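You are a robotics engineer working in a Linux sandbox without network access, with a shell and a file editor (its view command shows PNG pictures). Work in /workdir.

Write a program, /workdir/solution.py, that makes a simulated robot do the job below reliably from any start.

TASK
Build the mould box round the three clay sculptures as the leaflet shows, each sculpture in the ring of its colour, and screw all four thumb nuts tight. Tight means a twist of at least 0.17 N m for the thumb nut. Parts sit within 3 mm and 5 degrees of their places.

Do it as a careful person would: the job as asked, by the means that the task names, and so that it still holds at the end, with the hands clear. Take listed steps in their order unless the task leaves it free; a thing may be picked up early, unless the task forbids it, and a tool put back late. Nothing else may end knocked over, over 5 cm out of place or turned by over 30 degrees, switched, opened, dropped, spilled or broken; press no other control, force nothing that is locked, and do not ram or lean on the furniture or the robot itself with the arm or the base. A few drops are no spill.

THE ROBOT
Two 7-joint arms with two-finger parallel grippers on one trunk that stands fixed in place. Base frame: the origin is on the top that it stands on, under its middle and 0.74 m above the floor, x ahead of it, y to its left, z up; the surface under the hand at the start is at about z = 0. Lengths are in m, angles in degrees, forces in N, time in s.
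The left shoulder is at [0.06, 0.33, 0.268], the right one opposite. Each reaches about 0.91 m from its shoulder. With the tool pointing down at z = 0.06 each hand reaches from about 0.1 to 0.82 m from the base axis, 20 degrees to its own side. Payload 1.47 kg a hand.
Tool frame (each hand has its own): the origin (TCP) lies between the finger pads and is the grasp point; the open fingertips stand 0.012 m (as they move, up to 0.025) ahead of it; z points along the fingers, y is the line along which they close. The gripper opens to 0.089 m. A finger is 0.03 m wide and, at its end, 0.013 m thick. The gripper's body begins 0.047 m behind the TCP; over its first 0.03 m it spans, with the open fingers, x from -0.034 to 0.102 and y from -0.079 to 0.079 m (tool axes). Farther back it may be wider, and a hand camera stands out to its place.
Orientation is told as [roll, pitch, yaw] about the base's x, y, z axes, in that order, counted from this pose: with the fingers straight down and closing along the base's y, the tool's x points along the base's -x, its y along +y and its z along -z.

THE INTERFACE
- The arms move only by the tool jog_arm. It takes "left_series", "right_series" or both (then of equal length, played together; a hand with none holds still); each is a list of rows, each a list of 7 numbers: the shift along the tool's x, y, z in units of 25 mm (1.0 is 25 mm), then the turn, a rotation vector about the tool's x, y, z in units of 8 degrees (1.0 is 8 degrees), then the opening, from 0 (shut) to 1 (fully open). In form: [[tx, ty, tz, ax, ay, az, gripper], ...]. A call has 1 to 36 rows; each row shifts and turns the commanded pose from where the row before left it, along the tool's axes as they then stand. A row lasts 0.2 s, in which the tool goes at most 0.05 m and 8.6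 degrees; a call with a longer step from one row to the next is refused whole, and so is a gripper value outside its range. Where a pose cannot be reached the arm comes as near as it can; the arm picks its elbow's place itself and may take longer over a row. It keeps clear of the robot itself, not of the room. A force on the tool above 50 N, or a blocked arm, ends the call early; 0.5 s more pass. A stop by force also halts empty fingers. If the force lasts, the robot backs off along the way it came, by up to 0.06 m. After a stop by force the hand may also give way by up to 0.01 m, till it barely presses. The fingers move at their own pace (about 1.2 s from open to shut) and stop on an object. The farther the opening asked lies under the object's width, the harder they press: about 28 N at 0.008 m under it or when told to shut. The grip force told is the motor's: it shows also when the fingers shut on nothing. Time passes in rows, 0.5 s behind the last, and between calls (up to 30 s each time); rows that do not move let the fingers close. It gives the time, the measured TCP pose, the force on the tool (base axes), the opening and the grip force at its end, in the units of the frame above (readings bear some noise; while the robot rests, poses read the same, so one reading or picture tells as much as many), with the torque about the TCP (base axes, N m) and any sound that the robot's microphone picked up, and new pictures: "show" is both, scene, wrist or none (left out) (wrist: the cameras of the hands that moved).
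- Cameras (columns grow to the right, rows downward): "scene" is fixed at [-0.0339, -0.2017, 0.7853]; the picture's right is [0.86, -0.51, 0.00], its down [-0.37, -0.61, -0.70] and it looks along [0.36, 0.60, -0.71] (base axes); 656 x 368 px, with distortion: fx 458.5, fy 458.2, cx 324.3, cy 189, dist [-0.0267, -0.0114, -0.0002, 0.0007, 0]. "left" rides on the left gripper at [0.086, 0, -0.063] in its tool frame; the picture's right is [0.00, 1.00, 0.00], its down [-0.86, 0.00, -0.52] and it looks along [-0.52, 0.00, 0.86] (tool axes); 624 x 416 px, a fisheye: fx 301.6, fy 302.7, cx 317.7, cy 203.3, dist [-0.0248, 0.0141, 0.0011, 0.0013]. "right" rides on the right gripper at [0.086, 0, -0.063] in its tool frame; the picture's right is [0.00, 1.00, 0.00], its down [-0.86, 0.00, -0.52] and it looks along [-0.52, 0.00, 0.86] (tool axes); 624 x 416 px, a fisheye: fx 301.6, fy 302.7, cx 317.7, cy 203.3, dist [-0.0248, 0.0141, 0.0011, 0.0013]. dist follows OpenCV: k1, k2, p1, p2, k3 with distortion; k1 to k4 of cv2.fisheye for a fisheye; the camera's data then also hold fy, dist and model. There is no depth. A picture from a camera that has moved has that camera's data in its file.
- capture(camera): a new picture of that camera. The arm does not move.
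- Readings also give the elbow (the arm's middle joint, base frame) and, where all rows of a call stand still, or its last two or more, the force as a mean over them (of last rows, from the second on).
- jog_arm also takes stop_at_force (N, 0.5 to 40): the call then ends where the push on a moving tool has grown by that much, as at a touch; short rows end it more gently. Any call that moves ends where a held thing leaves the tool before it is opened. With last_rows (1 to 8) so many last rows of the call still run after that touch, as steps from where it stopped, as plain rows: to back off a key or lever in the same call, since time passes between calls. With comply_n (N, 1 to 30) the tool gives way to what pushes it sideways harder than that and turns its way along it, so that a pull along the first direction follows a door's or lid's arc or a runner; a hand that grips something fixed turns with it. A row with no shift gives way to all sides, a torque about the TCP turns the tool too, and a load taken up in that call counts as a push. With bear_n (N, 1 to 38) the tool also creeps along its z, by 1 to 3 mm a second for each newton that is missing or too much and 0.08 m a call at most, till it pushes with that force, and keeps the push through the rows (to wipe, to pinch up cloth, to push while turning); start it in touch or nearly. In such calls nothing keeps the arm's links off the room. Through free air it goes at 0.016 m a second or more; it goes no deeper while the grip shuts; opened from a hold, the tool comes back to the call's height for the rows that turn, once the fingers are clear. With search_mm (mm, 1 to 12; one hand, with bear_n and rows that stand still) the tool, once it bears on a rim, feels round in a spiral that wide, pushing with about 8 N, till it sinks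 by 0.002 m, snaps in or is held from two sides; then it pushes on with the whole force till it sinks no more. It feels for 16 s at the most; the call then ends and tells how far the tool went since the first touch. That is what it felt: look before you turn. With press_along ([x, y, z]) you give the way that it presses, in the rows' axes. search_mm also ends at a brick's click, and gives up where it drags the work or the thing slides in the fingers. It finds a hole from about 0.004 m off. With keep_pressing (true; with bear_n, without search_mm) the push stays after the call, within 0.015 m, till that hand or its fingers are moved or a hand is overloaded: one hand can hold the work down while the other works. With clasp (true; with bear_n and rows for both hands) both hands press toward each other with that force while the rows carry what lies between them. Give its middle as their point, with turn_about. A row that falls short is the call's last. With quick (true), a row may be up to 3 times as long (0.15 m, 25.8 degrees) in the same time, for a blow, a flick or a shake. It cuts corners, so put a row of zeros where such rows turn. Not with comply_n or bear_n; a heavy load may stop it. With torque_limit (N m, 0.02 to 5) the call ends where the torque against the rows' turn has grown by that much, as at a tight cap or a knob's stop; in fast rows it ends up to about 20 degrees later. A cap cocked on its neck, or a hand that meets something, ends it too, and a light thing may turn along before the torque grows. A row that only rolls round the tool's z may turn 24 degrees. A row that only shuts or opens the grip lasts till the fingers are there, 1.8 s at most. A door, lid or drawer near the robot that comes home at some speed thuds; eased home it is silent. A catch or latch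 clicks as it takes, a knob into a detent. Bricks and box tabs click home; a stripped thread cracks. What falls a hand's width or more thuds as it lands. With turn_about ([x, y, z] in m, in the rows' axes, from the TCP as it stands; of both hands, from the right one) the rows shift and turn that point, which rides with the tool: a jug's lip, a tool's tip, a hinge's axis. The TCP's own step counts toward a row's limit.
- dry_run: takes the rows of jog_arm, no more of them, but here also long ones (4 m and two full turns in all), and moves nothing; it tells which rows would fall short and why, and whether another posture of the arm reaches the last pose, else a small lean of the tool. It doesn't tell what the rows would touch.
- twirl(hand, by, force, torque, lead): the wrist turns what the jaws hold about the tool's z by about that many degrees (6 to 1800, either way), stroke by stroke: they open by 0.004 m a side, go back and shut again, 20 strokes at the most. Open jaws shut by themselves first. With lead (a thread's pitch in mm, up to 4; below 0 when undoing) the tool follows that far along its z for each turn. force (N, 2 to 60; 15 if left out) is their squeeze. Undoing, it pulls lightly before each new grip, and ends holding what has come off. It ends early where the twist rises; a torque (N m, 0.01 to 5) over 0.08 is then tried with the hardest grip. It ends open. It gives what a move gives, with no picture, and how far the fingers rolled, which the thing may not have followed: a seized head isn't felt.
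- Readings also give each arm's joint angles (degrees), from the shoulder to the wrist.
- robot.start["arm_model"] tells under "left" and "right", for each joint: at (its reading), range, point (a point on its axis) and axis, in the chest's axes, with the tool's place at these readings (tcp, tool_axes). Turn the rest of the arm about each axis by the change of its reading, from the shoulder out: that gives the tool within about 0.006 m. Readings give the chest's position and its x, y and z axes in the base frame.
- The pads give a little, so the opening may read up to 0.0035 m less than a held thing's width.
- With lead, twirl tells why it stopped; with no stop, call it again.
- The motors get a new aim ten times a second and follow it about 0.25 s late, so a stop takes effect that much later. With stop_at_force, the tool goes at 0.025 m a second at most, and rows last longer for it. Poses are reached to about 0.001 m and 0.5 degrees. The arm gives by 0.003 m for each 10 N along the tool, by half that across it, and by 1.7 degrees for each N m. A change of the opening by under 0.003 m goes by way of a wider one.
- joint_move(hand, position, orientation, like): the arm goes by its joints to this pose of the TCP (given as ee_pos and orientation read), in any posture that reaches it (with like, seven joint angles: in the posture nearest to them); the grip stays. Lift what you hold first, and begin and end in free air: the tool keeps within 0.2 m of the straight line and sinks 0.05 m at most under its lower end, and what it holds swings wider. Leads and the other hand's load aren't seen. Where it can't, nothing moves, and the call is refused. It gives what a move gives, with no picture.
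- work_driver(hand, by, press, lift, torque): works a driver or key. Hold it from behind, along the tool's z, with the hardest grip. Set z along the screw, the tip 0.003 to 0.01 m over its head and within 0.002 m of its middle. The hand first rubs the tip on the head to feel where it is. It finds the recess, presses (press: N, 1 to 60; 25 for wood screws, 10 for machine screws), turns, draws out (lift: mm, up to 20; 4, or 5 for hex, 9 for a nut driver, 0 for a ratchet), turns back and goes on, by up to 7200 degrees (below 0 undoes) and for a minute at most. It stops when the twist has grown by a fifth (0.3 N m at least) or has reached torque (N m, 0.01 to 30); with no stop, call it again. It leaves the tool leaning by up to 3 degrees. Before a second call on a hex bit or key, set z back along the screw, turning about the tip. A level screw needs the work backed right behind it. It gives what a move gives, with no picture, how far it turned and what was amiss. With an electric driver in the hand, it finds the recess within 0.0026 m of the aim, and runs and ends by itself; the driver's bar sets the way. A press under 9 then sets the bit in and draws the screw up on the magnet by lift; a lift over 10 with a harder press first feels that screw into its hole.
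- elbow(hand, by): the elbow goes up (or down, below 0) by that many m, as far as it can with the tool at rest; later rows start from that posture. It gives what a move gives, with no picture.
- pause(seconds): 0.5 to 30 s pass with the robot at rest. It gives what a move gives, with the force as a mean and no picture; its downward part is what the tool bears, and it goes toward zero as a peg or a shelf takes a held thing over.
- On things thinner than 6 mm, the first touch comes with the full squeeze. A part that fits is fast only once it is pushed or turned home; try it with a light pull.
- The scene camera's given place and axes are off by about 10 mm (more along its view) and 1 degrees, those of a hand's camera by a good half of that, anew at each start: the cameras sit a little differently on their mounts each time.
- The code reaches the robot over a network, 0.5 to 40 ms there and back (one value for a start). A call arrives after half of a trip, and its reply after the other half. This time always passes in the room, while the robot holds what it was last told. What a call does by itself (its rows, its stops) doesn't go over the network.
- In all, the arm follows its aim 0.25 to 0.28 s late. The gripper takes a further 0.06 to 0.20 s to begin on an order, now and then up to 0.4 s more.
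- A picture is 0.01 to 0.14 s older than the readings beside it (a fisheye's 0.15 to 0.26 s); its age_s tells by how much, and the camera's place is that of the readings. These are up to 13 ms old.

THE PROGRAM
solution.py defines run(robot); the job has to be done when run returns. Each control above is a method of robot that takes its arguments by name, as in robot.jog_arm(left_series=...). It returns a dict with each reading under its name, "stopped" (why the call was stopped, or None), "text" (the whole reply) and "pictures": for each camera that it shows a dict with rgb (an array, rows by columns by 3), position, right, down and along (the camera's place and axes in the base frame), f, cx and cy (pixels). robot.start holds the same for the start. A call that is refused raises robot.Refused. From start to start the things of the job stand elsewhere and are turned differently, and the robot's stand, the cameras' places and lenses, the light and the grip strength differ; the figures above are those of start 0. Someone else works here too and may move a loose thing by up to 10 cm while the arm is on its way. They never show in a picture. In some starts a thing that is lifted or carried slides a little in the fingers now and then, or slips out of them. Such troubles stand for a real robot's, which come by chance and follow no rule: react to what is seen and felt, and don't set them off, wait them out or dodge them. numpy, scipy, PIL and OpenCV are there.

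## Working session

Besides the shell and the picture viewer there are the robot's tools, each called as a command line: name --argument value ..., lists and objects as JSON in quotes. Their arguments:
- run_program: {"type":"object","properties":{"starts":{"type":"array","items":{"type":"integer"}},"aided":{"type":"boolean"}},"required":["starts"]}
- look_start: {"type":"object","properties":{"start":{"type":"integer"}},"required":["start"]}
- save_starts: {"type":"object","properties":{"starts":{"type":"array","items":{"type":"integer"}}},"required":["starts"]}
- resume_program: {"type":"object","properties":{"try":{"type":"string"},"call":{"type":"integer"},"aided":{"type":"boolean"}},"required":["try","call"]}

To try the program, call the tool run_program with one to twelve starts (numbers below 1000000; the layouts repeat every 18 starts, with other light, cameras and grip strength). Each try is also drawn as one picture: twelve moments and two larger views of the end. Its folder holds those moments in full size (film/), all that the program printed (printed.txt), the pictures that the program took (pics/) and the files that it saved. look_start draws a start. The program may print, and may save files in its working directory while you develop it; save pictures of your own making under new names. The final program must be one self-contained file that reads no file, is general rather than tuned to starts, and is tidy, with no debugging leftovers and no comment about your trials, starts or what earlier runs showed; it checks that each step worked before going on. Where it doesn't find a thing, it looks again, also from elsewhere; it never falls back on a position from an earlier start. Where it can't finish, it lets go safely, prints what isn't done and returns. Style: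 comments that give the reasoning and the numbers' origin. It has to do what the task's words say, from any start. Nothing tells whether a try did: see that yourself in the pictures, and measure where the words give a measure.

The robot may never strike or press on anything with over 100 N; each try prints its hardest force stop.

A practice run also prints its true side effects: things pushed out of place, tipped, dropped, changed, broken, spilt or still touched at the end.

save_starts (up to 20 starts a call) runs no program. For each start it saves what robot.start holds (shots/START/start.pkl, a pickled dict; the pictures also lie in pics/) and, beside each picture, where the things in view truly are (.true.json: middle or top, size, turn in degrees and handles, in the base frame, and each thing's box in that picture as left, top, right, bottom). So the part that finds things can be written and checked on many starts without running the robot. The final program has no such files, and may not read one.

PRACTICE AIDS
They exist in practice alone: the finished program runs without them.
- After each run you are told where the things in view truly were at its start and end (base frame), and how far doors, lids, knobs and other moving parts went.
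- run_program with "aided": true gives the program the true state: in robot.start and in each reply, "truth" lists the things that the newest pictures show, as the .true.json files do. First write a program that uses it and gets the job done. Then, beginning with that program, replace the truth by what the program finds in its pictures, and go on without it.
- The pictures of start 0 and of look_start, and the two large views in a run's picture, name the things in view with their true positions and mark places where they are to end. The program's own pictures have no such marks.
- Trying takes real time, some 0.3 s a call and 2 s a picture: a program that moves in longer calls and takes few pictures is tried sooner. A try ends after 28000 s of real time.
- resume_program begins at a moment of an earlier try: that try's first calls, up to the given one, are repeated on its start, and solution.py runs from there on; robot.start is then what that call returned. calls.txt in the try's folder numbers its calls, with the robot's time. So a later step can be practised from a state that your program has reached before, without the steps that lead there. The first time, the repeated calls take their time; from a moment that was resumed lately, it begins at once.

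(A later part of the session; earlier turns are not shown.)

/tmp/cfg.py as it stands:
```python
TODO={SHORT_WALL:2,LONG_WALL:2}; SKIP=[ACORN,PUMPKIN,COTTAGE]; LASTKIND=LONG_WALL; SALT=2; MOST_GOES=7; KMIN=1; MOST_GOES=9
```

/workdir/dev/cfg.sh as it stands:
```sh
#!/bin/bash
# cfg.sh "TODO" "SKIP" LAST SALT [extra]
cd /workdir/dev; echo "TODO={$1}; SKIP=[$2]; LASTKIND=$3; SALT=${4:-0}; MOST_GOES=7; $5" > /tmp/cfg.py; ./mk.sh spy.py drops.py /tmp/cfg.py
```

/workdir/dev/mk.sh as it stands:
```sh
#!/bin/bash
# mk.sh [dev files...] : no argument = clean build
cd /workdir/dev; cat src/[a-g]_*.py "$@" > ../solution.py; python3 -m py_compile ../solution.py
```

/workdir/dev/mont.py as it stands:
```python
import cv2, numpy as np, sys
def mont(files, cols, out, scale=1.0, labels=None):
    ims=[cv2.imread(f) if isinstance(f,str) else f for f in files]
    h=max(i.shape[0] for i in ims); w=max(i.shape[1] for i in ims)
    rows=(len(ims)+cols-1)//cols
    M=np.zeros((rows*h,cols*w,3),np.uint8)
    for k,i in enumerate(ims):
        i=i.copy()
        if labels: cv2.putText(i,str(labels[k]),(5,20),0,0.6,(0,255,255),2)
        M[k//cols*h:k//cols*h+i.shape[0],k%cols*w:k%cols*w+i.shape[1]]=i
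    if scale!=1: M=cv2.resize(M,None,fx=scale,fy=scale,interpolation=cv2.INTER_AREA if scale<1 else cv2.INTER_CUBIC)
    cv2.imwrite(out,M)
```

```bash
cd /workdir/dev; sed -n 251,600p src/g*; cat drops.py; cat ev3.sh
```

```text
        if not hand.holds(grasp):
            raise Setback(f"the grip on the {part.kind.name} is {hand.opening:.0f} mm wide")
        return held

    def carry(self, part, held, seat):
        """Takes the part over the seat and looks how it has slid in the fingers
        and where exactly the seat is. Returns the part's pose in the tool frame."""
        hand, kind = self.hand, part.kind
        load = apply(held, kind.surface[::7])
        over = raised(place_of(seat) @ inverse(held), self.scene.floor() + SLIDE, load)
        views = self.look_twice([hand.aside(over), over], load)
        if hand.opening < 2:
            raise Setback("the held thing left the tool")
        self.check_carrier(views, seat, [(kind, view.tool @ held) for view in views])
        found = fit_held(views[-1], kind, hand.pose @ held, self.scene.others(part))
        return inverse(hand.pose) @ found.pose if found.support > 0.35 else held

    def insert(self, part, held, seat, search):
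        """Lowers the held part into its seat, feeling up to `search` mm round
        for it. Returns whether it went home."""
        hand, middle = self.hand, part.kind.middle

        def gap():
            return apply(hand.pose @ held, middle)[2] - apply(place_of(seat), middle)[2]

        def push(force):
            """Each stop relieves the side force, so pushing again may gain more."""
            before = np.inf
            while SEATED < gap() < before - 2:
                before = gap()
                hand.feel(shifted(hand.aim, -(before + 2) * Z), force=force, still=2)
            return gap() <= SEATED

        above = shifted(place_of(seat) @ inverse(held), (seat.lead + 3) * Z)
        if hand.line_up(above, held[:3, 3]):
            # A hard knock on the rim would swing the part in the fingers, so this goes slowly.
            hand.feel(shifted(above, -8 * Z), force=4, step=1.2)
        if gap() < seat.lead - 3 and push(TOUCH):
            return True
        if search and SEATED < gap() < seat.lead + 4:
            hand.follow([hand.aim], still=2, bear_n=6, search_mm=search, press_along=(-hand.aim[2, :3]).tolist())
            if gap() < seat.lead - 3 and push(TOUCH):
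                return True
        # Most of the way in, only the part's height in the fingers may be in doubt.
        if gap() < max(seat.lead / 3, 4):
            push(2 * TOUCH)
            return True
        return False

    def deliver(self, part, held, seat, grasp):
        """Carries the held part to a seat and puts it in, trying afresh if need be."""
        hand, depth = self.hand, STEM
        # Feeling about may swing a round part in the fingers, so that is tried by sight first.
        for search in (2.5 if part.kind.period else 0, 2.5, 4, 4):
            if hand.feel(shifted(hand.aim, depth * Z), force=2 * TOUCH, still=0):
                raise Setback(f"the {part.kind.name} is stuck")
            held = self.carry(part, held, seat)
            place = place_of(seat) @ inverse(held)
            if (norm(turn_vector((held @ grasp.tool)[:3, :3])) > 8
                    and np.isinf(hand.strain(place) + self.scene.room(part).tightness(place, grasp))):
                raise Setback(f"the {part.kind.name} has swung in the fingers")
            if self.insert(part, held, seat, search):
                part.put(place_of(seat), seat.carrier)
                return
            depth = max(place_of(seat)[2, 3] + seat.lead - (hand.pose @ held)[2, 3], 0) + 5
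        raise Setback(f"the {part.kind.name} does not go into its place")

    def withdraw(self, opening):
        """Lets go and rises clear of everything."""
        hand = self.hand
        hand.set_grip(opening)
        off = straight(hand.aim, shifted(hand.aim, 20 * Z), 10)
        clear = max(raised(hand.aim, self.scene.floor()), off[-1], key=lambda T: T[2, 3])
        hand.follow(off + straight(off[-1], clear))

    def put_back(self, part, held, origin, grasp):
        """Returns a part that is still held to where it came from or to a holder,
        or else sets it down in the open, or else where the hand is."""
        hand, scene = self.hand, self.scene
        room = scene.room(part)

        def easiest(seats):
            places = [place_of(seat) @ inverse(held) for seat in seats]
            efforts = [hand.strain(place) + room.tightness(place, grasp) for place in places]
            return [seats[i] for i in np.argsort(efforts)[:1] if np.isfinite(efforts[i])]

        aside = table_seats(part.kind, hand_pose((0, 0, 0), 0) @ held, scene.free_spots(part, room))
        for seat in easiest([origin] + scene.holders(part)) + easiest(aside) + [None]:
            part.last_seen = apply(hand.pose @ held, part.kind.middle)
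            if not hand.holds(grasp):
                return
            if seat is None:
                hand.follow(straight(hand.aim, shifted(hand.aim, -hand.aim[2, 3] * Z), 10), stop_at_force=3)
                return
            with contextlib.suppress(Setback):
                return self.deliver(part, held, seat, grasp._replace(tool=inverse(held)))

    def pass_over(self, part, held, air, grasp):
        """Has the right hand take the part in mid-air and roll it upright."""
        hand, idle, kind = self.hand, self.idle, part.kind
        held = self.carry(part, held, air)
        hand.go(straight(hand.aim, place_of(air) @ inverse(held)))
        idle.asked = kind.side_grip.opening
        idle.go(idle.way(idle.aim, offered(back=100), 180) + straight(offered(back=100), offered(back=45)))
        if idle.feel(offered(), force=4, still=2) or idle.set_grip(0) or not idle.holds(kind.side_grip):
            raise Setback(f"the right hand did not get hold of the {kind.name}")
        held = squared(inverse(idle.pose) @ hand.pose @ held, inverse(offered()) @ place_of(air))
        self.passing = True
        hand.set_grip(grasp.opening)
        hand.go(straight(hand.aim, shifted(hand.aim, 30 * Z), 10) + straight(
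            shifted(hand.aim, 30 * Z), shifted(hand.aim, (kind.size / 2 + 30) * Z)))
        idle.go([offered(roll) for roll in range(6, kind.flop + 1, 6)], still=3)
        part.put(min((idle.pose @ held @ A for A in kind.same), key=tilt_of))

    def take_back(self, part, seats):
        """Grips the part in the right hand from above. Returns the plan for it
        and the part's pose in the tool frame."""
        for _ in range(3):
            if not self.idle.holds(part.kind.side_grip):
                break
            plan = self.choose(part, seats)
            try:
                self.hover(part, plan.grasp)
                held = self.pick(part, plan.grasp)
                self.passing = False
                return plan, held
            except Setback:
                self.blocked.append(place_of(part) @ plan.grasp.entry)
                self.withdraw(plan.grasp.opening)
        raise Setback(f"the {part.kind.name} could not be taken back from the right hand")

    def dismiss(self, part):
        """Opens the right hand and stows it; a part that it alone holds is set down first."""
        idle, level = self.idle, self.idle.aim
        if self.passing and idle.holds(part.kind.side_grip):
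            idle.feel(shifted(level, -level[2, 3] * Z), force=3)
        self.passing = False
        idle.set_grip(part.kind.side_grip.opening)
        if angle_between(level[:3, 2], Y) < 10:
            back = level @ pose(-100 * Z)
            idle.go(straight(idle.aim, level, 15) + straight(level, back, 15) + straight(back, offered(90, 100)))
        self.stow()

    def transfer(self, part, seats):
        """Takes the part to a seat or, failing that, to a rest. Returns which."""
        hand, held = self.hand, None
        hand.unwind()
        _, grasp, seat = self.choose(part, seats)
        tried = place_of(part) @ grasp.entry
        try:
            if not self.hover(part, grasp):
                raise Setback(f"the {part.kind.name} is not where it was")
            origin = Seat(part.carrier, part.offset, STEM if part.carrier else 0)
            held = self.pick(part, grasp)
            tried = place_of(seat) @ grasp.tool
            part.lose()
            if seat.lead is None:
                try:
                    self.pass_over(part, held, seat, grasp)
                    (_, grasp, seat), held = self.take_back(part, seats)
                    tried = place_of(seat) @ grasp.tool
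                finally:
                    part.lose()
                    self.dismiss(part)
            self.deliver(part, held, seat, grasp)
        except Setback:
            # A slip says nothing against the pose; anything else does.
            if held is None or hand.opening > 2:
                self.blocked.append(tried)
            if held is not None:
                self.put_back(part, held, origin, grasp)
            raise
        finally:
            self.withdraw(grasp.opening)
        done = any(seat is goal for goal in seats)
        if done or part.kind.period:
            self.inspect(part, seat, 2.5 if done else 4)
        else:
            # At a rest a round part may have rolled, sunk or righted itself.
            part.lose()
        return seat

    def shove(self, part):
        """Moves a part that cannot be gripped toward the open, in a way not tried before."""
        hand, floor = self.hand, self.scene.floor()
        for tool, shift, on_top in shoves(hand, self.scene.room(part), part.kind, place_of(part)):
            if any(top == on_top and angle_between(shift, other) < 20 and norm(tool[:3, 3] - at) < 30
                   for at, other, top in self.shoved):
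                continue
            way = hand.way(hand.aim, raised(tool, 95), floor)
            if hand.can_follow(way + [tool] + straight(tool, shifted(tool, shift))):
                break
        else:
            self.shoved.clear()
            return
        self.shoved.append((tool[:3, 3], shift, on_top))
        hand.set_grip(0)
        hand.go(way)
        try:
            touched = not hand.line_up(tool, within=0.9) or hand.settle(shifted(tool, -15 * on_top * Z), 2)
            if touched and on_top:
                hand.follow(straight(hand.aim, shifted(hand.aim, shift), norm(shift) / 30),
                            bear_n=2.5, stop_at_force=2 * TOUCH)
            elif not touched:
                # No part takes over 1 N to slide, but a wooden stand might go at 3 N.
                hand.feel(shifted(hand.aim, shift), force=2.2, step=5)
        finally:
            self.withdraw(0)

    def park(self):
        """Leaves the hand open, high above the work."""
        hand = self.hand
        hand.follow(straight(hand.aim, raised(hand.aim, self.scene.floor() + 70)))

    # ------------------------------------------------------------ screwing

    def stroke_ends(self):
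        """The twists between which the upright hand can roll where it is."""
        hand = self.hand
        return [next((twist for twist in np.linspace(most, hand.twist, 11)
                      if hand.can_follow(hand.rolling(twist, 20))), hand.twist) for most in (-30, -330)]

    def run_down(self):
        """Turns the nut between the fingers clockwise, in long strokes, till it bears."""
        hand, turned = self.hand, 0
        first, last = self.stroke_ends()
        needed = 360 * THREAD / PITCH
        while first - last > 45 and turned < needed + 900:
            if hand.twist - last < 45:
                hand.set_grip(NUT_OPENING)
                hand.go(hand.rolling(first, 23.9))
            hand.set_grip(0)
            if abs(hand.opening - NUT_WIDTH) > 3.5:
                raise Setback("the thumb nut is not between the fingers")
            # A light push starts the thread. Fast strokes stop late, so the last turn is slower.
            options = {"bear_n": 3} if turned < 200 else {}
            turned += hand.twist - last
            if hand.follow(hand.rolling(last, 23.9 if turned < needed - 360 else 10), torque_limit=0.12, **options):
                return

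    def tighten(self, nut, seat):
        hand = self.hand
        # The fingers keep their height, and still cover the nut when it is down.
        grip = place_of(seat)[:3, 3] + fingertip(NUT_WIDTH) * Z
        twist = next((t for t in (-180, -150, -210, -120, -240, -90, -270) if hand.can_follow(
            hand.way(hand.aim, hand.upright(grip, t), self.scene.floor(), coarse=4))), None)
        if twist is None:
            raise Setback("the thumb nut is out of reach of the upright hand")
        grip, hand.asked = hand.upright(grip, twist), NUT_OPENING + 4
        try:
            hand.go(hand.way(hand.aim, shifted(grip, 20 * Z), self.scene.floor()))
            if not hand.line_up(grip) or hand.feel(grip):
                raise Setback("the fingers touched something above the thumb nut")
            self.run_down()
            for _ in range(4):
                reply = hand.note(self.robot.twirl(hand=hand.side, by=1080, force=20, torque=TIGHT, lead=PITCH))
                hand.aim, stopped = hand.pose, reply["stopped"] or ""
                if stopped:
                    break
        finally:
            self.withdraw(NUT_OPENING + 4)
        if "twist" not in stopped and "too hard" not in stopped:
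            raise Setback(f"the thumb nut did not get tight ({stopped})")
        self.inspect(nut, seat._replace(offset=shifted(seat.offset, -THREAD * Z)), 2)

    # ------------------------------------------------------------ the leaflet's steps

    def fit_part(self, part, seats, may_wait):
        """Gets the part into one of the seats, whatever happens on the way, and
        returns that seat. Returns None if it is hemmed in and may wait."""
        unsure, hemmed_in, self.blocked, self.shoved = False, False, [], []
        for attempt in range(MOST_GOES):
            try:
                if hemmed_in:
                    hemmed_in = False
                    self.shove(part)
                seat = self.look_again(part, seats, attempt) if unsure or not part.known else None
                if not part.known:
                    raise Lost(f"the {part.kind.name} was not found")
                if not any(seat is goal for goal in seats):
                    seat, unsure = self.transfer(part, seats), False
                if any(seat is goal for goal in seats):
                    if part.kind is NUT:
                        self.tighten(part, seat)
                    return seat
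            except Setback as setback:
                print(f"{part.kind.name}: {setback}")
                unsure, hemmed_in = True, isinstance(setback, HemmedIn)
                if hemmed_in and may_wait:
                    return None
        raise Lost(f"the {part.kind.name} could not be fitted")

    def fill(self, kind, carrier, places, lead):
        """Puts a part of this kind in each of the places, the easiest first. One
        that is hemmed in waits till the others are out of its way."""
        waiting, put_off = self.scene.of_kind(kind), []
        seats = [Seat(carrier, T @ A, lead) for T in places for A in kind.same]

        def rank(part):
            return part in put_off, part.known and self.effort(kind, place_of(part), seats, self.scene.room(part))

        while waiting:
            part = min(waiting, key=rank)
            seat = self.fit_part(part, seats, len(waiting) > 1 and part not in put_off)
            if seat is None:
                put_off.append(part)
                continue
            waiting.remove(part)
            taken = apply(seat.offset, kind.middle)
            seats = [other for other in seats if norm(apply(other.offset, kind.middle) - taken) > 10]

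    def steps(self):
        """The leaflet's steps as (kind, what it goes on, places there, lead)."""
        base, frame = self.scene.base, self.scene.of_kind(FRAME)[0]
        sculptures = ((ACORN, "brown"), (PUMPKIN, "orange"), (COTTAGE, "red"))
        return [*((kind, base, [pose((*RINGS[ring][0], PLATE_TOP))], PEG_HEIGHT) for kind, ring in sculptures),
                (POST, base, [pose((*rod, PLATE_TOP), yaw) for rod, yaw in RODS.items()], ROD_TOP - PLATE_TOP),
                (SHORT_WALL, base, [pose((x, 0, PLATE_TOP), 90) for x in (-78, 78)], POST_TOP - PLATE_TOP),
                (LONG_WALL, base, [pose((0, y, PLATE_TOP)) for y in (-52, 52)], POST_TOP - PLATE_TOP),
                (FRAME, base, [pose((0, 0, POST_TOP))], ROD_TOP - POST_TOP),
                (NUT, base, [pose((*rod, FRAME_TOP + THREAD)) for rod in RODS], ROD_TOP - FRAME_TOP - THREAD),
                (FUNNEL, frame, [pose((*FUNNEL_HOLE, 8 - STEM))], STEM),
                (PIN, frame, [pose((*PIN_HOLE, 8 - STEM))], STEM)]


def run(robot):
    job = Job(robot)
    steps = job.steps()
    try:
        job.prepare()
        while steps:
            job.fill(*steps[0])
            del steps[0]
        print("The mould box is built.")
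    except (Lost, Setback, robot.Refused) as trouble:
        print(f"Stopped, as {trouble}. Not done: {', '.join(step[0].name for step in steps)}.")
    job.park()


# practice harness: let go of chosen parts on the way, to exercise the recovery
KMIN = 0; _rng = None; ARMED = False; DROPPED = set()
def _arm(j, p, held, seat):
    global ARMED, _rng
    _rng = _rng or np.random.default_rng(int(abs(SPY.start['left_ee_pos'][0]) * 1e5) + SALT)
    if id(p) not in DROPPED and TODO.get(p.kind, 0) > 0: DROPPED.add(id(p)); TODO[p.kind] -= 1; ARMED = True
wrapm(Job, 'carry', None, _arm)
_go = Hand.go
def _dropping(h, path, still=0):
    global ARMED
    if not ARMED: return _go(h, path, still)
    ARMED = False; k = min(int(_rng.integers(KMIN, 14)), len(path) - 1); part = path[:min(k + 4, 36)]; rows = h.rows(part, h.aim)
    for r in rows[k:]: r[6] = min(1, (h.opening + 16) / 89)
    h.note(h.robot.jog_arm(left_series=rows)); h.aim = h.pose; h.set_grip(0)
    raise Setback(f'DROP at row {k}/{len(path)} {path[k][:3, 3].round()}')
Hand.go = _dropping
_fill = Job.fill
def _filling(j, kind, *a):
    if kind in SKIP: return
    if FRAME in SKIP: Job.tighten = lambda *a: None
    try: _fill(j, kind, *a)
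    except Lost as e: print('LOST', e); log('DONE LOST', e)
    if kind is LASTKIND: raise StopIteration
Job.fill = _filling
#!/bin/bash
# tersest: drops, plans, setbacks and the last hunt before each
grep -nE "^(SETBACK|DONE|HUNT|PLAN|INSERTED .* False)|capture" /workdir/runs/$1/log.txt | awk -F: -v a=${2:-23} -v b=${3:-99999} '$1>=a && $1<=b' | awk '/capture/{match($0,/#[0-9]+/); c=substr($0,RSTART,RLENGTH); next} /HUNT/{h=$0 " " c; next} {if(h)print h; h=""; print}' | sed -E "s/(HUNT \w+) \[[^]]*\]/\1/; s/ +/ /g; s/\[ /[/g; s/([0-9])\.([] ,])/\1\2/g; s/; the commanded.*//; s/stopped in //; s/\(left hand\)//; s/ cpu.*//; s/SETBACK/!!/; s/ yaw ([-0-9]+)\.[0-9] tilt/ y\1 t/; s/\| err \[[^]]*\] yaw [-0-9.]+ tilt/|/; s/array//g; s/no way was found to grip the.*/no way/; s/(short|long) wall/\1/; s/([0-9])\.[0-9]/\1/g; s/[(),]//g" | cut -c1-${W:-130}
```

```bash
cd /workdir/dev; cp -r src src_034; ./cfg.sh "SHORT_WALL:2,LONG_WALL:2" "ACORN,PUMPKIN,COTTAGE" LONG_WALL 2 "KMIN=1; MOST_GOES=9"
```

```text
(no output)
```

run_program --starts '[75,70]' --aided true

```text
start 75: the program ran to its end; ended at 1228 s after 711 calls; force stops 0; side effects: none; picture: runs/035_start75/film.png
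truly, at the start (base frame, m): mould box base middle [0.292, 0.422, 0.057], turned -87.0 degrees; clay cottage middle [0.151, 0.262, 0.028], turned -56.0 degrees; clay pumpkin middle [0.167, 0.185, 0.017], turned -62.0 degrees; clay acorn middle [0.215, 0.117, 0.019], turned -77.0 degrees; corner post middle [0.413, 0.268, 0.048], turned -90.0 degrees; corner post middle [0.413, 0.216, 0.048], turned -90.0 degrees; corner post middle [0.413, 0.164, 0.048], turned -90.0 degrees; corner post middle [0.413, 0.112, 0.048], turned -90.0 degrees; short wall middle [0.175, 0.644, 0.045], turned -69.0 degrees; short wall middle [0.215, 0.659, 0.045], turned -69.0 degrees; long wall middle [0.254, 0.674, 0.045], turned -69.0 degrees; long wall middle [0.293, 0.689, 0.045], turned -69.0 degrees; clamp frame middle [0.456, 0.671, 0.018], turned -84.0 degrees; pouring funnel middle [0.283, 0.225, 0.039], turned -90.0 degrees; depth pin middle [0.283, 0.145, 0.031], turned -90.0 degrees; thumb nut middle [0.35, 0.274, 0.015], turned -90.0 degrees
truly, at the end (base frame, m): mould box base middle [0.292, 0.422, 0.057], turned -87.0 degrees; clay cottage middle [0.151, 0.262, 0.028], turned -56.0 degrees; clay pumpkin middle [0.167, 0.185, 0.017], turned -62.0 degrees; clay acorn middle [0.215, 0.117, 0.019], turned -77.0 degrees; corner post middle [0.236, 0.497, 0.054], turned -87.0 degrees; corner post middle [0.34, 0.502, 0.054], turned -177.0 degrees; corner post middle [0.243, 0.341, 0.054], turned 2.0 degrees; corner post middle [0.347, 0.347, 0.054], turned 88.0 degrees; short wall middle [0.296, 0.344, 0.054], turned -176.0 degrees; short wall middle [0.241, 0.667, 0.051], turned -69.0 degrees; long wall middle [0.262, 0.677, 0.045], turned -69.0 degrees; long wall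 middle [0.37, 0.673, 0.017], turned -76.0 degrees; clamp frame middle [0.459, 0.671, 0.018], turned -84.0 degrees; pouring funnel middle [0.283, 0.225, 0.039], turned -90.0 degrees; depth pin middle [0.283, 0.145, 0.031], turned -90.0 degrees; thumb nut middle [0.35, 0.218, 0.015], turned -90.0 degrees
short wall: DROP at row 2/33 [176. 644. 169.]
short wall: DROP at row 2/33 [215. 658. 170.]
short wall: no way was found to grip the short wall
short wall: no way was found to grip the short wall
short wall: no way was found to grip the short wall
short wall: no way was found to grip the short wall
short wall: no way was found to grip the short wall
short wall: no way was found to grip the short wall
short wall: no way was found to grip the short wall
short wall: no way was found to grip the short wall
LOST the short wall could not be fitted
long wall: DROP at row 9/20 [346. 624. 232.]
long wall: no way was found to grip the long wall
long wall: the fingers touched something above the long wall
long wall: the fingers touched something above the long wall
long wall: the fingers touched something above the long wall
long wall: the fingers touched something above the long wall
long wall: the fingers touched something above the long wall
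long wall: the fingers touched something above the long wall
long wall: the fingers touched something above the long wall
long wall: the fingers touched something above the long wall
long wall: the fingers touched something above the long wall
LOST the long wall could not be fitted
test over

start 70: the program ran to its end; ended at 787 s after 495 calls; force stops 1, the hardest at 50 N; side effects: none; picture: runs/035_start70/film.png
truly, at the start (base frame, m): mould box base middle [0.327, 0.435, 0.057], turned -85.0 degrees; clay cottage middle [0.161, 0.263, 0.028], turned -86.0 degrees; clay pumpkin middle [0.235, 0.21, 0.017], turned -56.0 degrees; clay acorn middle [0.215, 0.088, 0.019], turned -87.0 degrees; corner post middle [0.443, 0.285, 0.048], turned -88.0 degrees; corner post middle [0.445, 0.233, 0.048], turned -88.0 degrees; corner post middle [0.447, 0.182, 0.048], turned -88.0 degrees; corner post middle [0.449, 0.13, 0.048], turned -88.0 degrees; short wall middle [0.118, 0.722, 0.045], turned -123.0 degrees; short wall middle [0.153, 0.7, 0.045], turned -123.0 degrees; long wall middle [0.188, 0.677, 0.045], turned -123.0 degrees; long wall middle [0.224, 0.654, 0.045], turned -123.0 degrees; clamp frame middle [0.413, 0.697, 0.018], turned -119.0 degrees; pouring funnel middle [0.315, 0.238, 0.039], turned -88.0 degrees; depth pin middle [0.318, 0.158, 0.031], turned -88.0 degrees; thumb nut middle [0.38, 0.289, 0.015], turned -88.0 degrees
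truly, at the end (base frame, m): mould box base middle [0.327, 0.433, 0.057], turned -87.0 degrees; clay pumpkin middle [0.235, 0.21, 0.017], turned -56.0 degrees; clay acorn middle [0.215, 0.088, 0.019], turned -87.0 degrees; corner post middle [0.27, 0.508, 0.054], turned -87.0 degrees; corner post middle [0.374, 0.514, 0.054], turned -176.0 degrees; corner post middle [0.384, 0.358, 0.054], turned 94.0 degrees; corner post middle [0.28, 0.352, 0.054], turned 3.0 degrees; short wall middle [0.217, 0.663, 0.058], turned -123.0 degrees; short wall middle [0.184, 0.682, 0.06], turned -127.0 degrees; long wall middle [0.19, 0.676, 0.045], turned -123.0 degrees; long wall middle [0.226, 0.653, 0.045], turned -123.0 degrees; clamp frame middle [0.413, 0.697, 0.018], turned -119.0 degrees; pouring funnel middle [0.315, 0.237, 0.039], turned -88.0 degrees; depth pin middle [0.318, 0.158, 0.031], turned -88.0 degrees; thumb nut middle [0.38, 0.289, 0.015], turned -88.0 degrees; thumb nut middle [0.383, 0.233, 0.015], turned -88.0 degrees
short wall: DROP at row 7/22 [189. 677. 232.]
short wall: the fingers touched something above the short wall
short wall: no way was found to grip the short wall
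short wall: DROP at row 10/24 [209. 667. 232.]
LOST the short wall was not found
long wall: stopped in row 9 (left hand): the force on the tool passed its limit at 50 N (the readings are from after the stop); the commanded pose is now the measured one
long wall: the fingers touched something above the long wall
long wall: the long wall is not where it was
long wall: the long wall is not where it was
long wall: the long wall is not where it was
long wall: the long wall is not where it was
long wall: the long wall is not where it was
long wall: the long wall is not where it was
long wall: the long wall is not where it was
LOST the long wall could not be fitted
test over
```

```bash
cd /workdir/dev; ./ev3.sh 035_start75 1 | tail -60; echo ------; ./ev3.sh 035_start70 1 | tail -45; cat t10.py; cat t20.py
```

```text
61:PLAN corner post cost 2 goal 22 36 [371 -18 83 -72 0 0 0] [328 31 89 -209 0 0 0]
101:DONE True corner post 104s
102:PLAN corner post cost 3 goal 22 36 [415 -32 83 -238 0 0 0] [288 3 89 -90 0 0 0]
140:DONE True corner post 152s
141:PLAN corner post cost 4 goal 22 36 [391 -25 83 -245 7 3 0] [185 3 89 -181 0 7 0]
182:DONE True corner post 194s
183:PLAN short cost 0 goal 5 21 [334 70 88 -139 0 0 0] [236 3 97 -180 0 0 0]
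198:!! DROP at row 2/33 [176 644 169]
233:PLAN short cost 0 goal 5 21 [334 70 88 -138 0 0 0] [236 3 97 -180 0 0 0]
268:DONE True short 282s
269:PLAN short cost 1 goal 5 21 [363 65 88 -133 0 0 0] [284 37 97 -214 0 0 0]
282:!! DROP at row 2/33 [215 658 170]
321:HUNT True short [230 665 47] y111 t 34 | 34 #228
322:!! no way
323:PLAN shoves 24 0 [254 605 54] [-40 103 -0] False 12
372:HUNT True short [230 669 50] y-69 t 34 | 34 #258
373:!! no way
374:PLAN shoves 52 39 [244 676 112] [-103 -39 0] True 12
426:HUNT True short [230 669 50] y110 t 34 | 34 #290
427:!! no way
428:PLAN shoves 52 39 [248 675 111] [-103 -38 0] True 12
478:HUNT True short [230 669 50] y110 t 33 | 34 #321
479:!! no way
480:PLAN shoves 52 39 [248 675 111] [-103 -39 0] True 12
526:HUNT True short [230 669 50] y-69 t 33 | 34 #350
527:!! no way
528:PLAN shoves 51 39 [243 676 111] [-103 -39 0] True 12
578:HUNT True short [230 669 50] y110 t 33 | 34 #381
579:!! no way
580:PLAN shoves 51 39 [248 675 111] [-103 -39 0] True 12
632:HUNT True short [232 663 50] y-68 t 33 | 34 #413
633:!! no way
634:PLAN shoves 51 39 [245 670 112] [-102 -40 0] True 11
682:HUNT True short [232 663 50] y-68 t 33 | 34 #443
683:!! no way
684:DONE LOST the short could not be fitted
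685:PLAN long cost 1 goal 5 21 [426 57 88 -126 0 0 0] [299 18 97 -106 0 0 0]
704:!! DROP at row 9/20 [346 624 232]
744:HUNT True long [365 668 15] y-79 t 71 | 73 #479
745:!! no way
746:DONE False long 918s
747:PLAN long cost 1 goal 5 21 [397 60 88 -129 0 0 0] [299 18 97 -105 0 0 0]
756:!! the fingers touched something above the long
791:PLAN long cost 3 goal 5 21 [399 60 88 -309 0 0 0] [299 18 97 -285 0 0 0]
799:!! the fingers touched something above the long
834:PLAN long cost 4 goal 5 21 [414 63 88 -131 0 0 0] [306 23 97 -110 0 0 0]
843:!! the fingers touched something above the long
878:PLAN long cost 4 goal 5 21 [385 57 88 -126 0 0 0] [293 14 97 -101 0 0 0]
883:!! the fingers touched something above the long
918:PLAN long cost 5 goal 5 21 [386 57 88 -306 0 0 0] [293 14 97 -281 0 0 0]
926:!! the fingers touched something above the long
961:PLAN long cost 6 goal 5 21 [404 60 87 -129 -12 9 0] [202 27 96 -114 -14 6 0]
966:!! the fingers touched something above the long
1001:PLAN long cost 6 goal 5 21 [400 59 87 -128 12 -9 0] [298 18 96 -105 15 -4 0]
1006:!! the fingers touched something above the long
1041:PLAN long cost 6 goal 5 21 [418 62 88 -311 0 0 0] [306 23 97 -290 0 0 0]
1049:!! the fingers touched something above the long
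1084:PLAN long cost 8 goal 5 21 [401 59 87 -308 12 -9 0] [298 18 96 -285 14 -4 0]
1089:!! the fingers touched something above the long
1092:DONE LOST the long could not be fitted
------
24:PLAN corner post cost 2 goal 22 36 [438 -27 83 -241 0 0 0] [223 6 89 -181 0 0 0]
63:DONE True corner post 82s
64:PLAN corner post cost 2 goal 22 36 [386 -7 83 -81 0 0 0] [274 40 89 -126 0 0 0]
103:DONE True corner post 118s
104:PLAN corner post cost 2 goal 22 36 [397 -14 83 -74 0 0 0] [363 31 89 -206 0 0 0]
142:DONE True corner post 155s
143:PLAN corner post cost 3 goal 22 36 [415 -21 83 -247 0 0 0] [326 5 89 -91 0 0 0]
191:DONE True corner post 213s
192:PLAN short cost 0 goal 5 21 [381 76 88 -199 0 0 0] [273 5 97 -182 0 0 0]
211:!! DROP at row 7/22 [189 677 232]
269:HUNT True short [184 674 54] y144 t 89 | 3 #190
270:PLAN short cost 33 AIR 80 89 [367 71 102 -108 -3 1 0] [270 -27 310 -243 -80 -41 0]
277:!! the fingers touched something above the short
316:HUNT True short [183 682 59] y-127 t 3 | 3 #218
317:!! no way
318:DONE False short 358s
319:PLAN short cost 0 goal 5 21 [396 82 88 -204 0 0 0] [273 5 97 -182 0 0 0]
334:!! DROP at row 10/24 [209 667 232]
422:HUNT False [[011 065 06] 0 [084 082 06] 3] #282
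423:DONE LOST the short was not found
424:PLAN long cost 0 goal 5 21 [363 63 88 -186 0 0 0] [237 25 97 -111 0 0 0]
426:!! row 9 : the force on the tool passed its limit at 50 N the readings are from after the stop
461:PLAN long cost 3 goal 5 21 [387 63 88 -186 0 0 0] [247 30 97 -117 0 0 0]
466:!! the fingers touched something above the long
504:PLAN long cost 4 goal 5 21 [339 63 88 -186 0 0 0] [229 19 97 -106 0 0 0]
508:!! the long is not where it was
546:PLAN long cost 5 goal 5 21 [366 63 87 -185 1 15 0] [238 26 96 -112 -14 6 0]
550:!! the long is not where it was
588:PLAN long cost 8 goal 5 21 [390 62 87 -185 1 15 0] [248 31 96 -117 -13 7 0]
592:!! the long is not where it was
627:PLAN long cost 9 goal 5 21 [360 62 87 -185 -1 -15 0] [236 24 96 -111 14 -5 0]
631:!! the long is not where it was
669:PLAN long cost 11 goal 5 21 [342 63 87 -186 2 15 0] [230 20 96 -107 -14 4 0]
673:!! the long is not where it was
714:PLAN long cost 12 goal 5 21 [336 63 87 -186 -2 -15 0] [229 18 96 -105 14 -4 0]
718:!! the long is not where it was
756:PLAN long cost 12 goal 5 21 [384 62 87 -185 -1 -15 0] [245 29 96 -116 13 -7 0]
760:!! the long is not where it was
763:DONE LOST the long could not be fitted
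from vt import *
import sys
# raw crops: run n:x,y,z,half ...
run=sys.argv[1]; ims=[]
for a in sys.argv[2:]:
    n,p=a.split(':'); v=LV(run,int(n)); *m,r=map(float,p.split(',')); m=np.array(m); h=max(int(r/v.pixel_size(m)),8)
    ims.append(cv2.resize(draw(v,[],max(2,160//h),(m,h)),(300,300),interpolation=cv2.INTER_AREA))
mont(ims,5,'../v/a.png')
from t15 import *
run,n,kind=sys.argv[1],int(sys.argv[2]),globals()[sys.argv[3]]
j=job_at(run,n,int(run.split('start')[1])); part=j.scene.of_kind(kind)[int(sys.argv[4])]; T=place_of(part); print(apply(T,kind.middle),yaw_of(T),tilt_of(T))
show(j,part,seats_of(j,kind))
t=time.time(); r=shoves(j.hand,j.scene.room(part),kind,T); print(len(r),time.time()-t)
for tool,shift,top in r[:8]: print(tool[:3,3].round(),yaw_and_lean(tool)[0].round(),shift.round(),top)
vs=[LV(run,m) for m in sorted(looks(run)) if m<n][-4:]
for th in (j.scene.rack,j.scene.tray,j.scene.trestle,j.scene.base):
    f=fit(vs,alone(th.kind),place_of(th),j.scene.others(th)+[(k,place_of(th)@o) for k,o in j.scene.group(th)[1:]],(3,3,0,0,0,1.5),(10,5,3,2)); print(th.kind.name,f.support,f.points,f.pose[:3,3]-place_of(th)[:3,3], j.scene.refit(vs,th))
```

View /workdir/runs/035_start75/film.png

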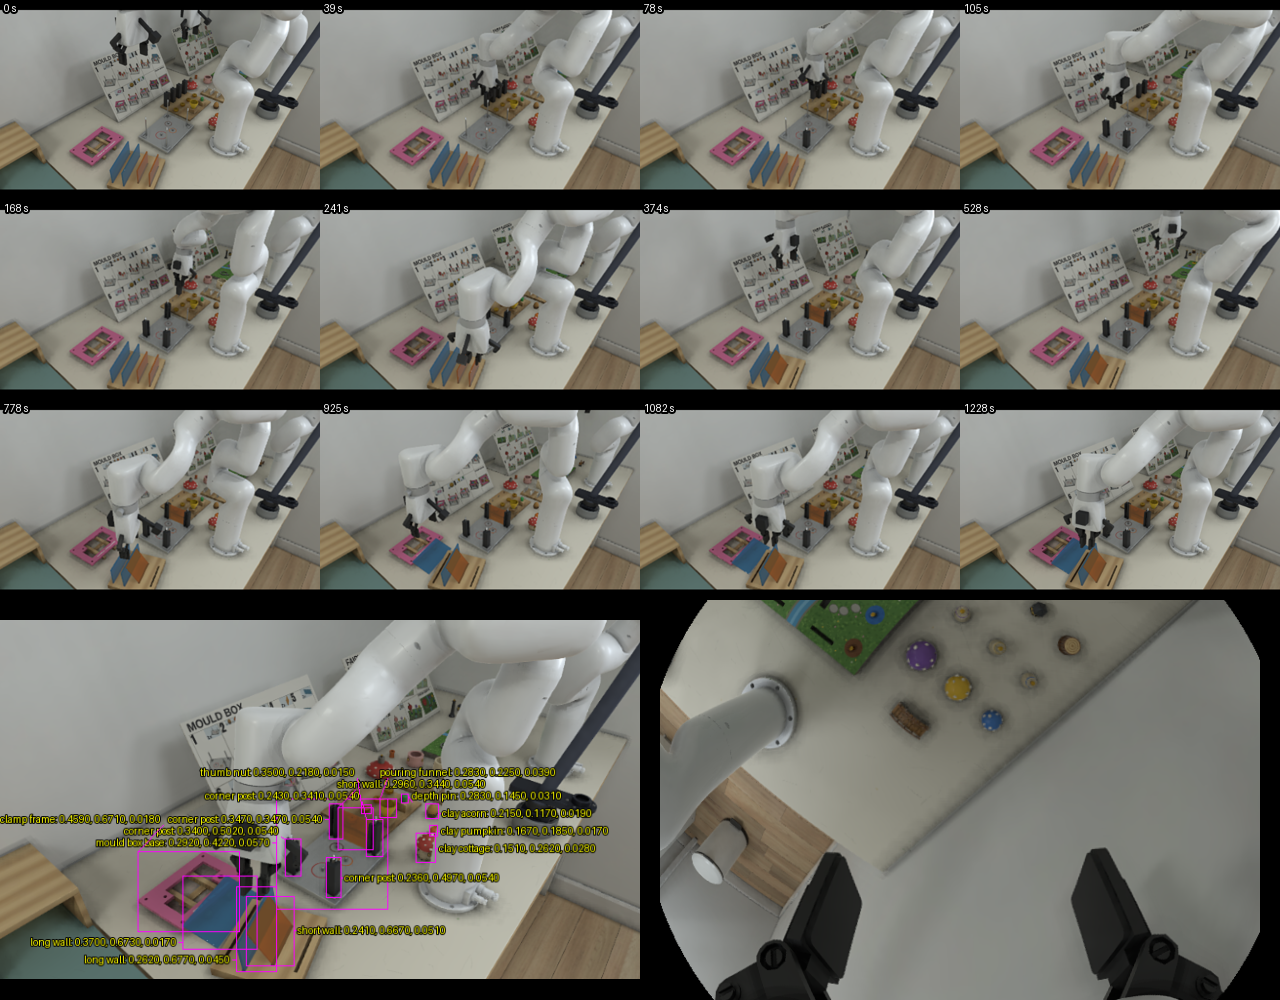

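```bash
cd /workdir/runs; for d in */; do d=${d%/}; n=$(grep -c "left the tool\|leaves the tool" $d/printed.txt 2>/dev/null); k=$(grep -c "^DONE" $d/log.txt 2>/dev/null); dr=$(grep -c DROP $d/printed.txt 2>/dev/null); echo "$d slips=$n done=$k drops=$dr $(grep "left the tool" $d/printed.txt 2>/dev/null | cut -c1-40 | tr '\n' ';')"; done | grep -v "done= " 
```

```text
005_start3 slips=0 done=0 drops=0 
006_start1 slips=0 done=0 drops=0 
008_start1 slips=0 done=0 drops=0 
009_start1 slips=0 done=0 drops=0 
010_start12 slips=0 done=0 drops=0 
010_start14 slips=0 done=0 drops=0 
010_start4 slips=0 done=0 drops=0 
011_start12 slips=0 done=0 drops=0 
012_start4 slips=0 done=0 drops=0 
013_start1 slips=0 done=0 drops=0 
013_start3 slips=0 done=0 drops=0 
014_start3 slips=0 done=0 drops=0 
014_start6 slips=0 done=0 drops=0 
015_start1 slips=1 done=15 drops=0 long wall: stopped in row 7 (left hand):;
015_start3 slips=0 done=12 drops=0 
015_start6 slips=1 done=9 drops=0 long wall: stopped in row 4 (left hand):;
016_start1 slips=1 done=1 drops=0 pumpkin: stopped in row 7 (left hand): t;
016_start13 slips=0 done=18 drops=0 
016_start3 slips=1 done=18 drops=0 thumb nut: stopped in row 7 (left hand):;
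016_start6 slips=1 done=18 drops=0 thumb nut: stopped in row 1 (left hand):;
017_start0 slips=0 done=0 drops=1 
017_start2 slips=0 done=0 drops=1 
017_start5 slips=0 done=0 drops=1 
018_start0 slips=0 done=1 drops=2 
018_start2 slips=0 done=1 drops=2 
018_start5 slips=0 done=7 drops=5 
021_start0 slips=0 done=8 drops=2 
021_start5 slips=0 done=4 drops=1 
022_start5 slips=0 done=5 drops=2 
024_start0 slips=0 done=6 drops=3 
025_start0 slips=0 done=3 drops=2 
026_start2 slips=0 done=6 drops=6 
027_start8 slips=0 done=9 drops=7 
028_start25 slips=0 done=0 drops=0 
028_start27 slips=0 done=18 drops=0 
028_start35 slips=0 done=18 drops=0 
031_start61 slips=0 done=18 drops=0 
031_start64 slips=0 done=18 drops=0 
031_start67 slips=0 done=18 drops=0 
033_start65 slips=2 done=19 drops=2 long wall: stopped in row 3 (left hand):;long wall: stopped in row 4 (left hand):;
033_start69 slips=0 done=19 drops=2 
033_start70 slips=1 done=18 drops=2 short wall: stopped in row 9 (left hand);
034_start72 slips=1 done=10 drops=4 short wall: stopped in row 10 (left hand;
034_start75 slips=0 done=9 drops=3 
035_start70 slips=0 done=7 drops=2 
035_start75 slips=0 done=8 drops=3 
```

```bash
cd /workdir/dev; cat spy.py; cat t15.py; cat vt.py; cat ed.py
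```

```text
import pickle as _pk, time as _time, traceback as _tb
np.set_printoptions(suppress=True, precision=2, linewidth=220, legacy='1.25')
_log = open('log.txt', 'w'); _looks = open('looks.pkl', 'wb')
def log(*a): print(*a, file=_log, flush=True)
NAMES={'mould box base':BASE,'clay cottage':COTTAGE,'clay pumpkin':PUMPKIN,'clay acorn':ACORN,'corner post':POST,'short wall':SHORT_WALL,'long wall':LONG_WALL,'clamp frame':FRAME,'pouring funnel':FUNNEL,'depth pin':PIN,'thumb nut':NUT}
class Spy:
    def __init__(s, robot): s.r = robot; s.start = robot.start; s.Refused = robot.Refused; s.n = 0; s.truth = None; s.clock = 0
    def __getattr__(s, name):
        f = getattr(s.r, name)
        def call(**k):
            r = f(**k); s.n += 1
            if name == 'capture': s.truth = r.get('truth'); s.pic = r['pictures'][k['camera']]; log(f'  #{s.n} capture')
            elif name == 'dry_run':
                if 'every row' not in r['text']: log(f'  #{s.n} dry', r['text'][:230].replace('\n', ' | '))
            else:
                side = k.get('hand') or ('right' if 'right_series' in k else 'left'); s.clock = r['clock']
                o = ' '.join((f'{a[0].upper()}{len(b)}' if a.endswith('series') else f'{a[:6]}={b}') for a, b in k.items() if a != 'press_along')
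                g = lambda key: np.array(r[side + '_' + key])
                log(f'  #{s.n} {r["clock"]:.0f}s {name[:5]} {o} p{(g("ee_pos")*1000).round(1)} o{g("orientation")} F{np.array(r.get(side+"_mean force", g("ft_force"))).round(1)} T{g("wrist_torque")[2]} w{g("gripper_width")*1000:.1f}',
                    ('STOP ' + r['stopped'].split('; the comm')[0].replace('the force on the tool changed by as much as was asked','force').replace('stopped in ','').replace('(left hand)','')) if r['stopped'] else '',
                    {a: b for a, b in r.items() if a not in ('stopped', 'text', 'clock', 'pictures', 'truth', 'chest position', 'chest axes', 'stops so far') and a.split('_', 1)[-1] not in ('ee_pos', 'orientation', 'ft_force', 'wrist_torque', 'gripper_width', 'gripper_force', 'joint angles', 'elbow', 'mean force') and 'joints allow' not in a and not a.startswith('stopped in')} or '')
            return r
        return call
SPY = None; JOB = None
def desc(kind, T):
    P = apply(T, kind.surface); mid = apply(T, (kind.surface.min(0) + kind.surface.max(0)) / 2)
    s = f'{kind.name} {mid.round(1)} yaw {yaw_of(T):.1f} tilt {tilt_of(T):.1f}'
    ts = [t for t in SPY.truth or [] if NAMES.get(t['name']) is kind]
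    if ts:
        t = min(ts, key=lambda t: norm(np.array(t['centre']) * 1000 - mid)); e = mid - np.array(t['centre']) * 1000
        s += f' | err {e.round(1)} yaw {t["yaw"]} tilt {t["tilt"]}' if kind is not NUT or norm(e) < 20 else ''
    return s
def wrapm(cls, name, after=None, before=None):
    f = getattr(cls, name)
    def g(self, *a, **k):
        if before: before(self, *a, **k)
        r = f(self, *a, **k)
        if after: after(r, self, *a, **k)
        return r
    setattr(cls, name, g)
_fit = fit; LAST = []
def fit(*a, **k):
    r = _fit(*a, **k); LAST.append(r); del LAST[:-40]; return r
def _looked(v, hand):
    v.n = SPY.n
    _pk.dump(dict(n=SPY.n, tool=v.tool, opening=v.opening, mount=hand.mount, truth=SPY.truth, things=[(t.kind.name, place_of(t) if t.known else None, t.carrier.kind.name if t.carrier else None) for t in JOB.scene.things]), _looks); _looks.flush()
wrapm(Hand, 'look', _looked)
sup = lambda f: f'{f.support:.2f}/{f.points}'
wrapm(Scene, 'refit', lambda r, s, views, t, *a, **k: log('refit', r, sup(LAST[-1]), desc(t.kind, LAST[-1].pose)))
wrapm(Scene, 'find', lambda r, s, views, t: log('find', r, [sup(f) for f in LAST[-4:]], desc(t.kind, place_of(t)) if r else t.kind.name))
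wrapm(Scene, 'hunt', lambda r, s, views, t: log('HUNT', r, [sup(f) for f in LAST[-4:]], desc(t.kind, place_of(t)) if r else [(x['centre'], x['tilt']) for x in SPY.truth or [] if NAMES.get(x['name']) is t.kind]))
wrapm(Job, 'confirm', lambda r, j, views, p, seat, *a, **k: log('confirm', r, sup(LAST[-1]), 'off', (apply(LAST[-1].pose, p.kind.middle) - apply(place_of(seat), p.kind.middle)).round(1), desc(p.kind, place_of(seat))))
def _held(r, j, p, held, seat, *a):
    d = r @ inverse(held); log('held', [sup(f) for f in LAST[-33:-32] + LAST[-4:]], 'moved', (r[:3, 3] - held[:3, 3]).round(1), turn_vector(d[:3, :3]).round(1), desc(p.kind, j.hand.pose @ r))
wrapm(Job, 'carry', _held)
wrapm(Job, 'choose', lambda r, j, p, seats: log(f'PLAN {p.kind.name} cost {r.cost:.1f}', 'goal' if any(r.seat is s for s in seats) else 'AIR' if r.seat.lead is None else f'REST tilt {tilt_of(place_of(r.seat)):.0f}', r.grasp.width, round(r.grasp.opening), j.hand.polar(place_of(p) @ r.grasp.entry).round(), j.hand.polar(place_of(r.seat) @ r.grasp.tool).round()))
wrapm(Job, 'insert', lambda r, j, p, held, seat, *a: log('INSERTED', p.kind.name, r, (apply(j.hand.pose @ held, p.kind.middle) - apply(place_of(seat), p.kind.middle)).round(1)))
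wrapm(Job, 'prepare', lambda r, j: log('mount', j.hand.mount[:3, 3], turn_vector(j.hand.mount[:3, :3])))
wrapm(Hand, 'feel', lambda r, h, *a, **k: r or log('     miss', (h.pose[:3, 3] - a[-1][:3, 3]).round(1), turn_vector(h.pose[:3, :3] @ a[-1][:3, :3].T).round(1)))
wrapm(Job, 'stroke_ends', lambda r, j: log('stroke ends', r))
wrapm(Job, 'fit_part', lambda r, j, p, seats, *a: log(f'DONE {r is not None} {p.kind.name} {SPY.clock:.0f}s cpu {_time.process_time():.0f}'))
_shoves = shoves
def shoves(*a):
    t = _time.process_time(); r = _shoves(*a); log('PLAN shoves', len(r), sum(x[2] for x in r), r and (r[0][0][:3, 3].round(), r[0][1].round(), r[0][2]), round(_time.process_time() - t)); return r
wrapm(Setback, '__init__', lambda r, e, *a: log('SETBACK', *a))
wrapm(Job, '__init__', lambda r, j, robot: globals().update(JOB=j))
_run = run
def run(robot):
    global SPY
    SPY = Spy(robot)
    try: _run(SPY)
    except StopIteration: print('test over')
    except Exception: log(_tb.format_exc()); print(_tb.format_exc()[-400:])
from vt import *
import sys
# offline planning from a stored look: run n KIND
def job_at(run,n,start):
    rd=pickle.load(open(f'/workdir/shots/{start%18}/start.pkl','rb'))
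    class R:
        start=rd
        def dry_run(s,**k): return {'text':'every row'}
    j=Job(R()); L=looks(run); x=L[n]; th=j.scene.things
    for t,(name,T,c) in zip(th,x['things']):
        if T is None: t.carrier=t.offset=None
        elif c is None: t.put(T)
    for t,(name,T,c) in zip(th,x['things']):
        if T is not None and c: t.put(T,[u for u in th if u.kind.name==c][0])
    ns=[m for m in sorted(L) if m<=n][-7:]; vs=[LV(run,m) for m in ns]; j.scene.bare=(Table(vs).layer("bare", 0) > 0.6).ravel()
    posts = apply(place_of(j.scene.tray), [offset[:3, 3] for kind, offset in TRAY.holds if kind is POST]); j.scene.leaflet=np.array([posts[:, 0].max() + 45, posts[:, 1].mean()])
    return j
def seats_of(j,kind):
    k,carrier,places,lead=[s for s in j.steps() if s[0] is kind][0]
    return [Seat(carrier,T@A,lead) for T in places for A in kind.same]
def show(j,part,seats):
    t=time.time()
    try: p=j.choose(part,seats)
    except Setback as e: print(e,round(time.time()-t,1)); return
    print(part.kind.name,round(p.cost,1),'goal' if any(p.seat is s for s in seats) else f'rest {place_of(p.seat)[:3,3].round()} tilt {tilt_of(place_of(p.seat)):.0f}','w',p.grasp.width,j.hand.polar(place_of(part)@p.grasp.entry).round(),j.hand.polar(place_of(p.seat)@p.grasp.tool).round(),round(time.time()-t,1))
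    return p
if __name__=='__main__':
    run,n,kind=sys.argv[1],int(sys.argv[2]),globals()[sys.argv[3]]
    j=job_at(run,n,int(run.split('start')[1])); part=j.scene.of_kind(kind)[int(sys.argv[4]) if sys.argv[4:] else 0]; seats=seats_of(j,kind)
    for i in range(4):
        p=show(j,part,seats)
        if not p or any(p.seat is s for s in seats): break
        part.put(place_of(p.seat),p.seat.carrier)
import pickle,json,glob,time
for f in sorted(glob.glob('/workdir/dev/src/*.py')): exec(compile(open(f).read(),f,'exec'))
from mont import mont
np.set_printoptions(suppress=True,precision=2,linewidth=200)
def mk(cal): return pose(cal[:3],axes=turn(cal[3:6]))
def V(f,mount=np.eye(4)):
    d=pickle.load(open(f,'rb')); v=View(d['pic'],mount,pose(d['p']*1000,axes=d['R']),d['w']*1000); v.truth=d.get('truth'); return v
def draw(v,items,scale=2,crop=None):
    im=cv2.resize(np.clip(255*(v.rgb[...,::-1]/255)**0.75,0,255).astype(np.uint8),None,fx=scale,fy=scale,interpolation=cv2.INTER_CUBIC)
    for group,T,*bl in items:
        hid=bl[0] if bl else []
        for kind,off in group:
            W=T@off
            for cue,pts,out in kind.features(apply(inverse(W),v.eye),3*v.pixel_size(W[:3,3])):
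                P=apply(W,pts); c=v.clear(P,list(hid)+[(k,T@o) for k,o in group if o is not off])
                if not c.any(): continue
                seen,across,found=v.measure(cue,P[c],out[c]@W[:3,:3].T,2.5); uv=v.project(P[c]); r=abs(((uv-seen)*across).sum(1))
                for p,f,rr in zip(uv,found,r):
                    cv2.circle(im,tuple(((p+.5)*scale-.5).round().astype(int)),1,(0,255,0) if f and rr<1.2 else (0,200,255) if f else (0,0,255),-1)
    if crop is not None:
        c=((v.project(np.array(crop[0],float))+.5)*scale).astype(int); h=crop[1]*scale; im=np.pad(im,((h,h),(h,h),(0,0)))[max(c[1],0):max(c[1],0)+2*h,max(c[0],0):max(c[0],0)+2*h]
    return np.ascontiguousarray(im[::-1,::-1])
NAMES={'mould box base':BASE,'clay cottage':COTTAGE,'clay pumpkin':PUMPKIN,'clay acorn':ACORN,'corner post':POST,'short wall':SHORT_WALL,'long wall':LONG_WALL,'clamp frame':FRAME,'pouring funnel':FUNNEL,'depth pin':PIN,'thumb nut':NUT}
KINDS={k.name:k for k in list(NAMES.values())+[TRAY,RACK,TRESTLE]}
def looks(run):
    d='/workdir/runs/'+run+'/'; f=open(d+'looks.pkl','rb'); L={}
    while True:
        try: x=pickle.load(f); L[x['n']]=x
        except EOFError: break
    return L
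_L={}
import os
MOUNTS=pickle.load(open('/workdir/dev/mounts.pkl','rb')) if os.path.exists('/workdir/dev/mounts.pkl') else {}
def LV(run,n,mount=None):
    if run not in _L: _L[run]=looks(run)
    L=_L[run]; x=L[n]; d='/workdir/runs/'+run+'/'
    f=sorted(glob.glob(d+'pics/*_left.png'),key=lambda f:int(f.split('/')[-1].split('_')[0]))[1:][sorted(L).index(n)]
    p=json.load(open(f[:-3]+'json')); p['rgb']=cv2.imread(f)[...,::-1]
    v=View(p,MOUNTS.get(run,L[max(L)]['mount']) if mount is None else mount,x['tool'],x['opening']); v.truth=x['truth']; v.n=n
    v.things=[(KINDS[a],T) for a,T,c in x['things'] if T is not None]
    return v
def true(v,kind,near=None):
    ts=[t for t in v.truth if NAMES.get(t['name']) is kind]
    if not ts: return None
    t=ts[0] if near is None else min(ts,key=lambda t:norm(np.array(t['centre'])*1000-near))
    return pose(np.r_[t['centre'][:2],t['foot_top_z'][0]]*1000,t['yaw'])
def sub(f,a,b,n=1):
    f=f if '.' in f else __import__('glob').glob(f'/workdir/dev/src/{f}_*.py')[0]
    s=open(f).read(); assert s.count(a)>=1,(f,a); assert n==0 or s.count(a)==1,('many',f,a); open(f,'w').write(s.replace(a,b))
def between(f,a,b,new):
    f=f if '.' in f else __import__('glob').glob(f'/workdir/dev/src/{f}_*.py')[0]
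    s=open(f).read(); i=s.index(a); j=s.index(b,i) if b else len(s); open(f,'w').write(s[:i]+new+s[j:])
```

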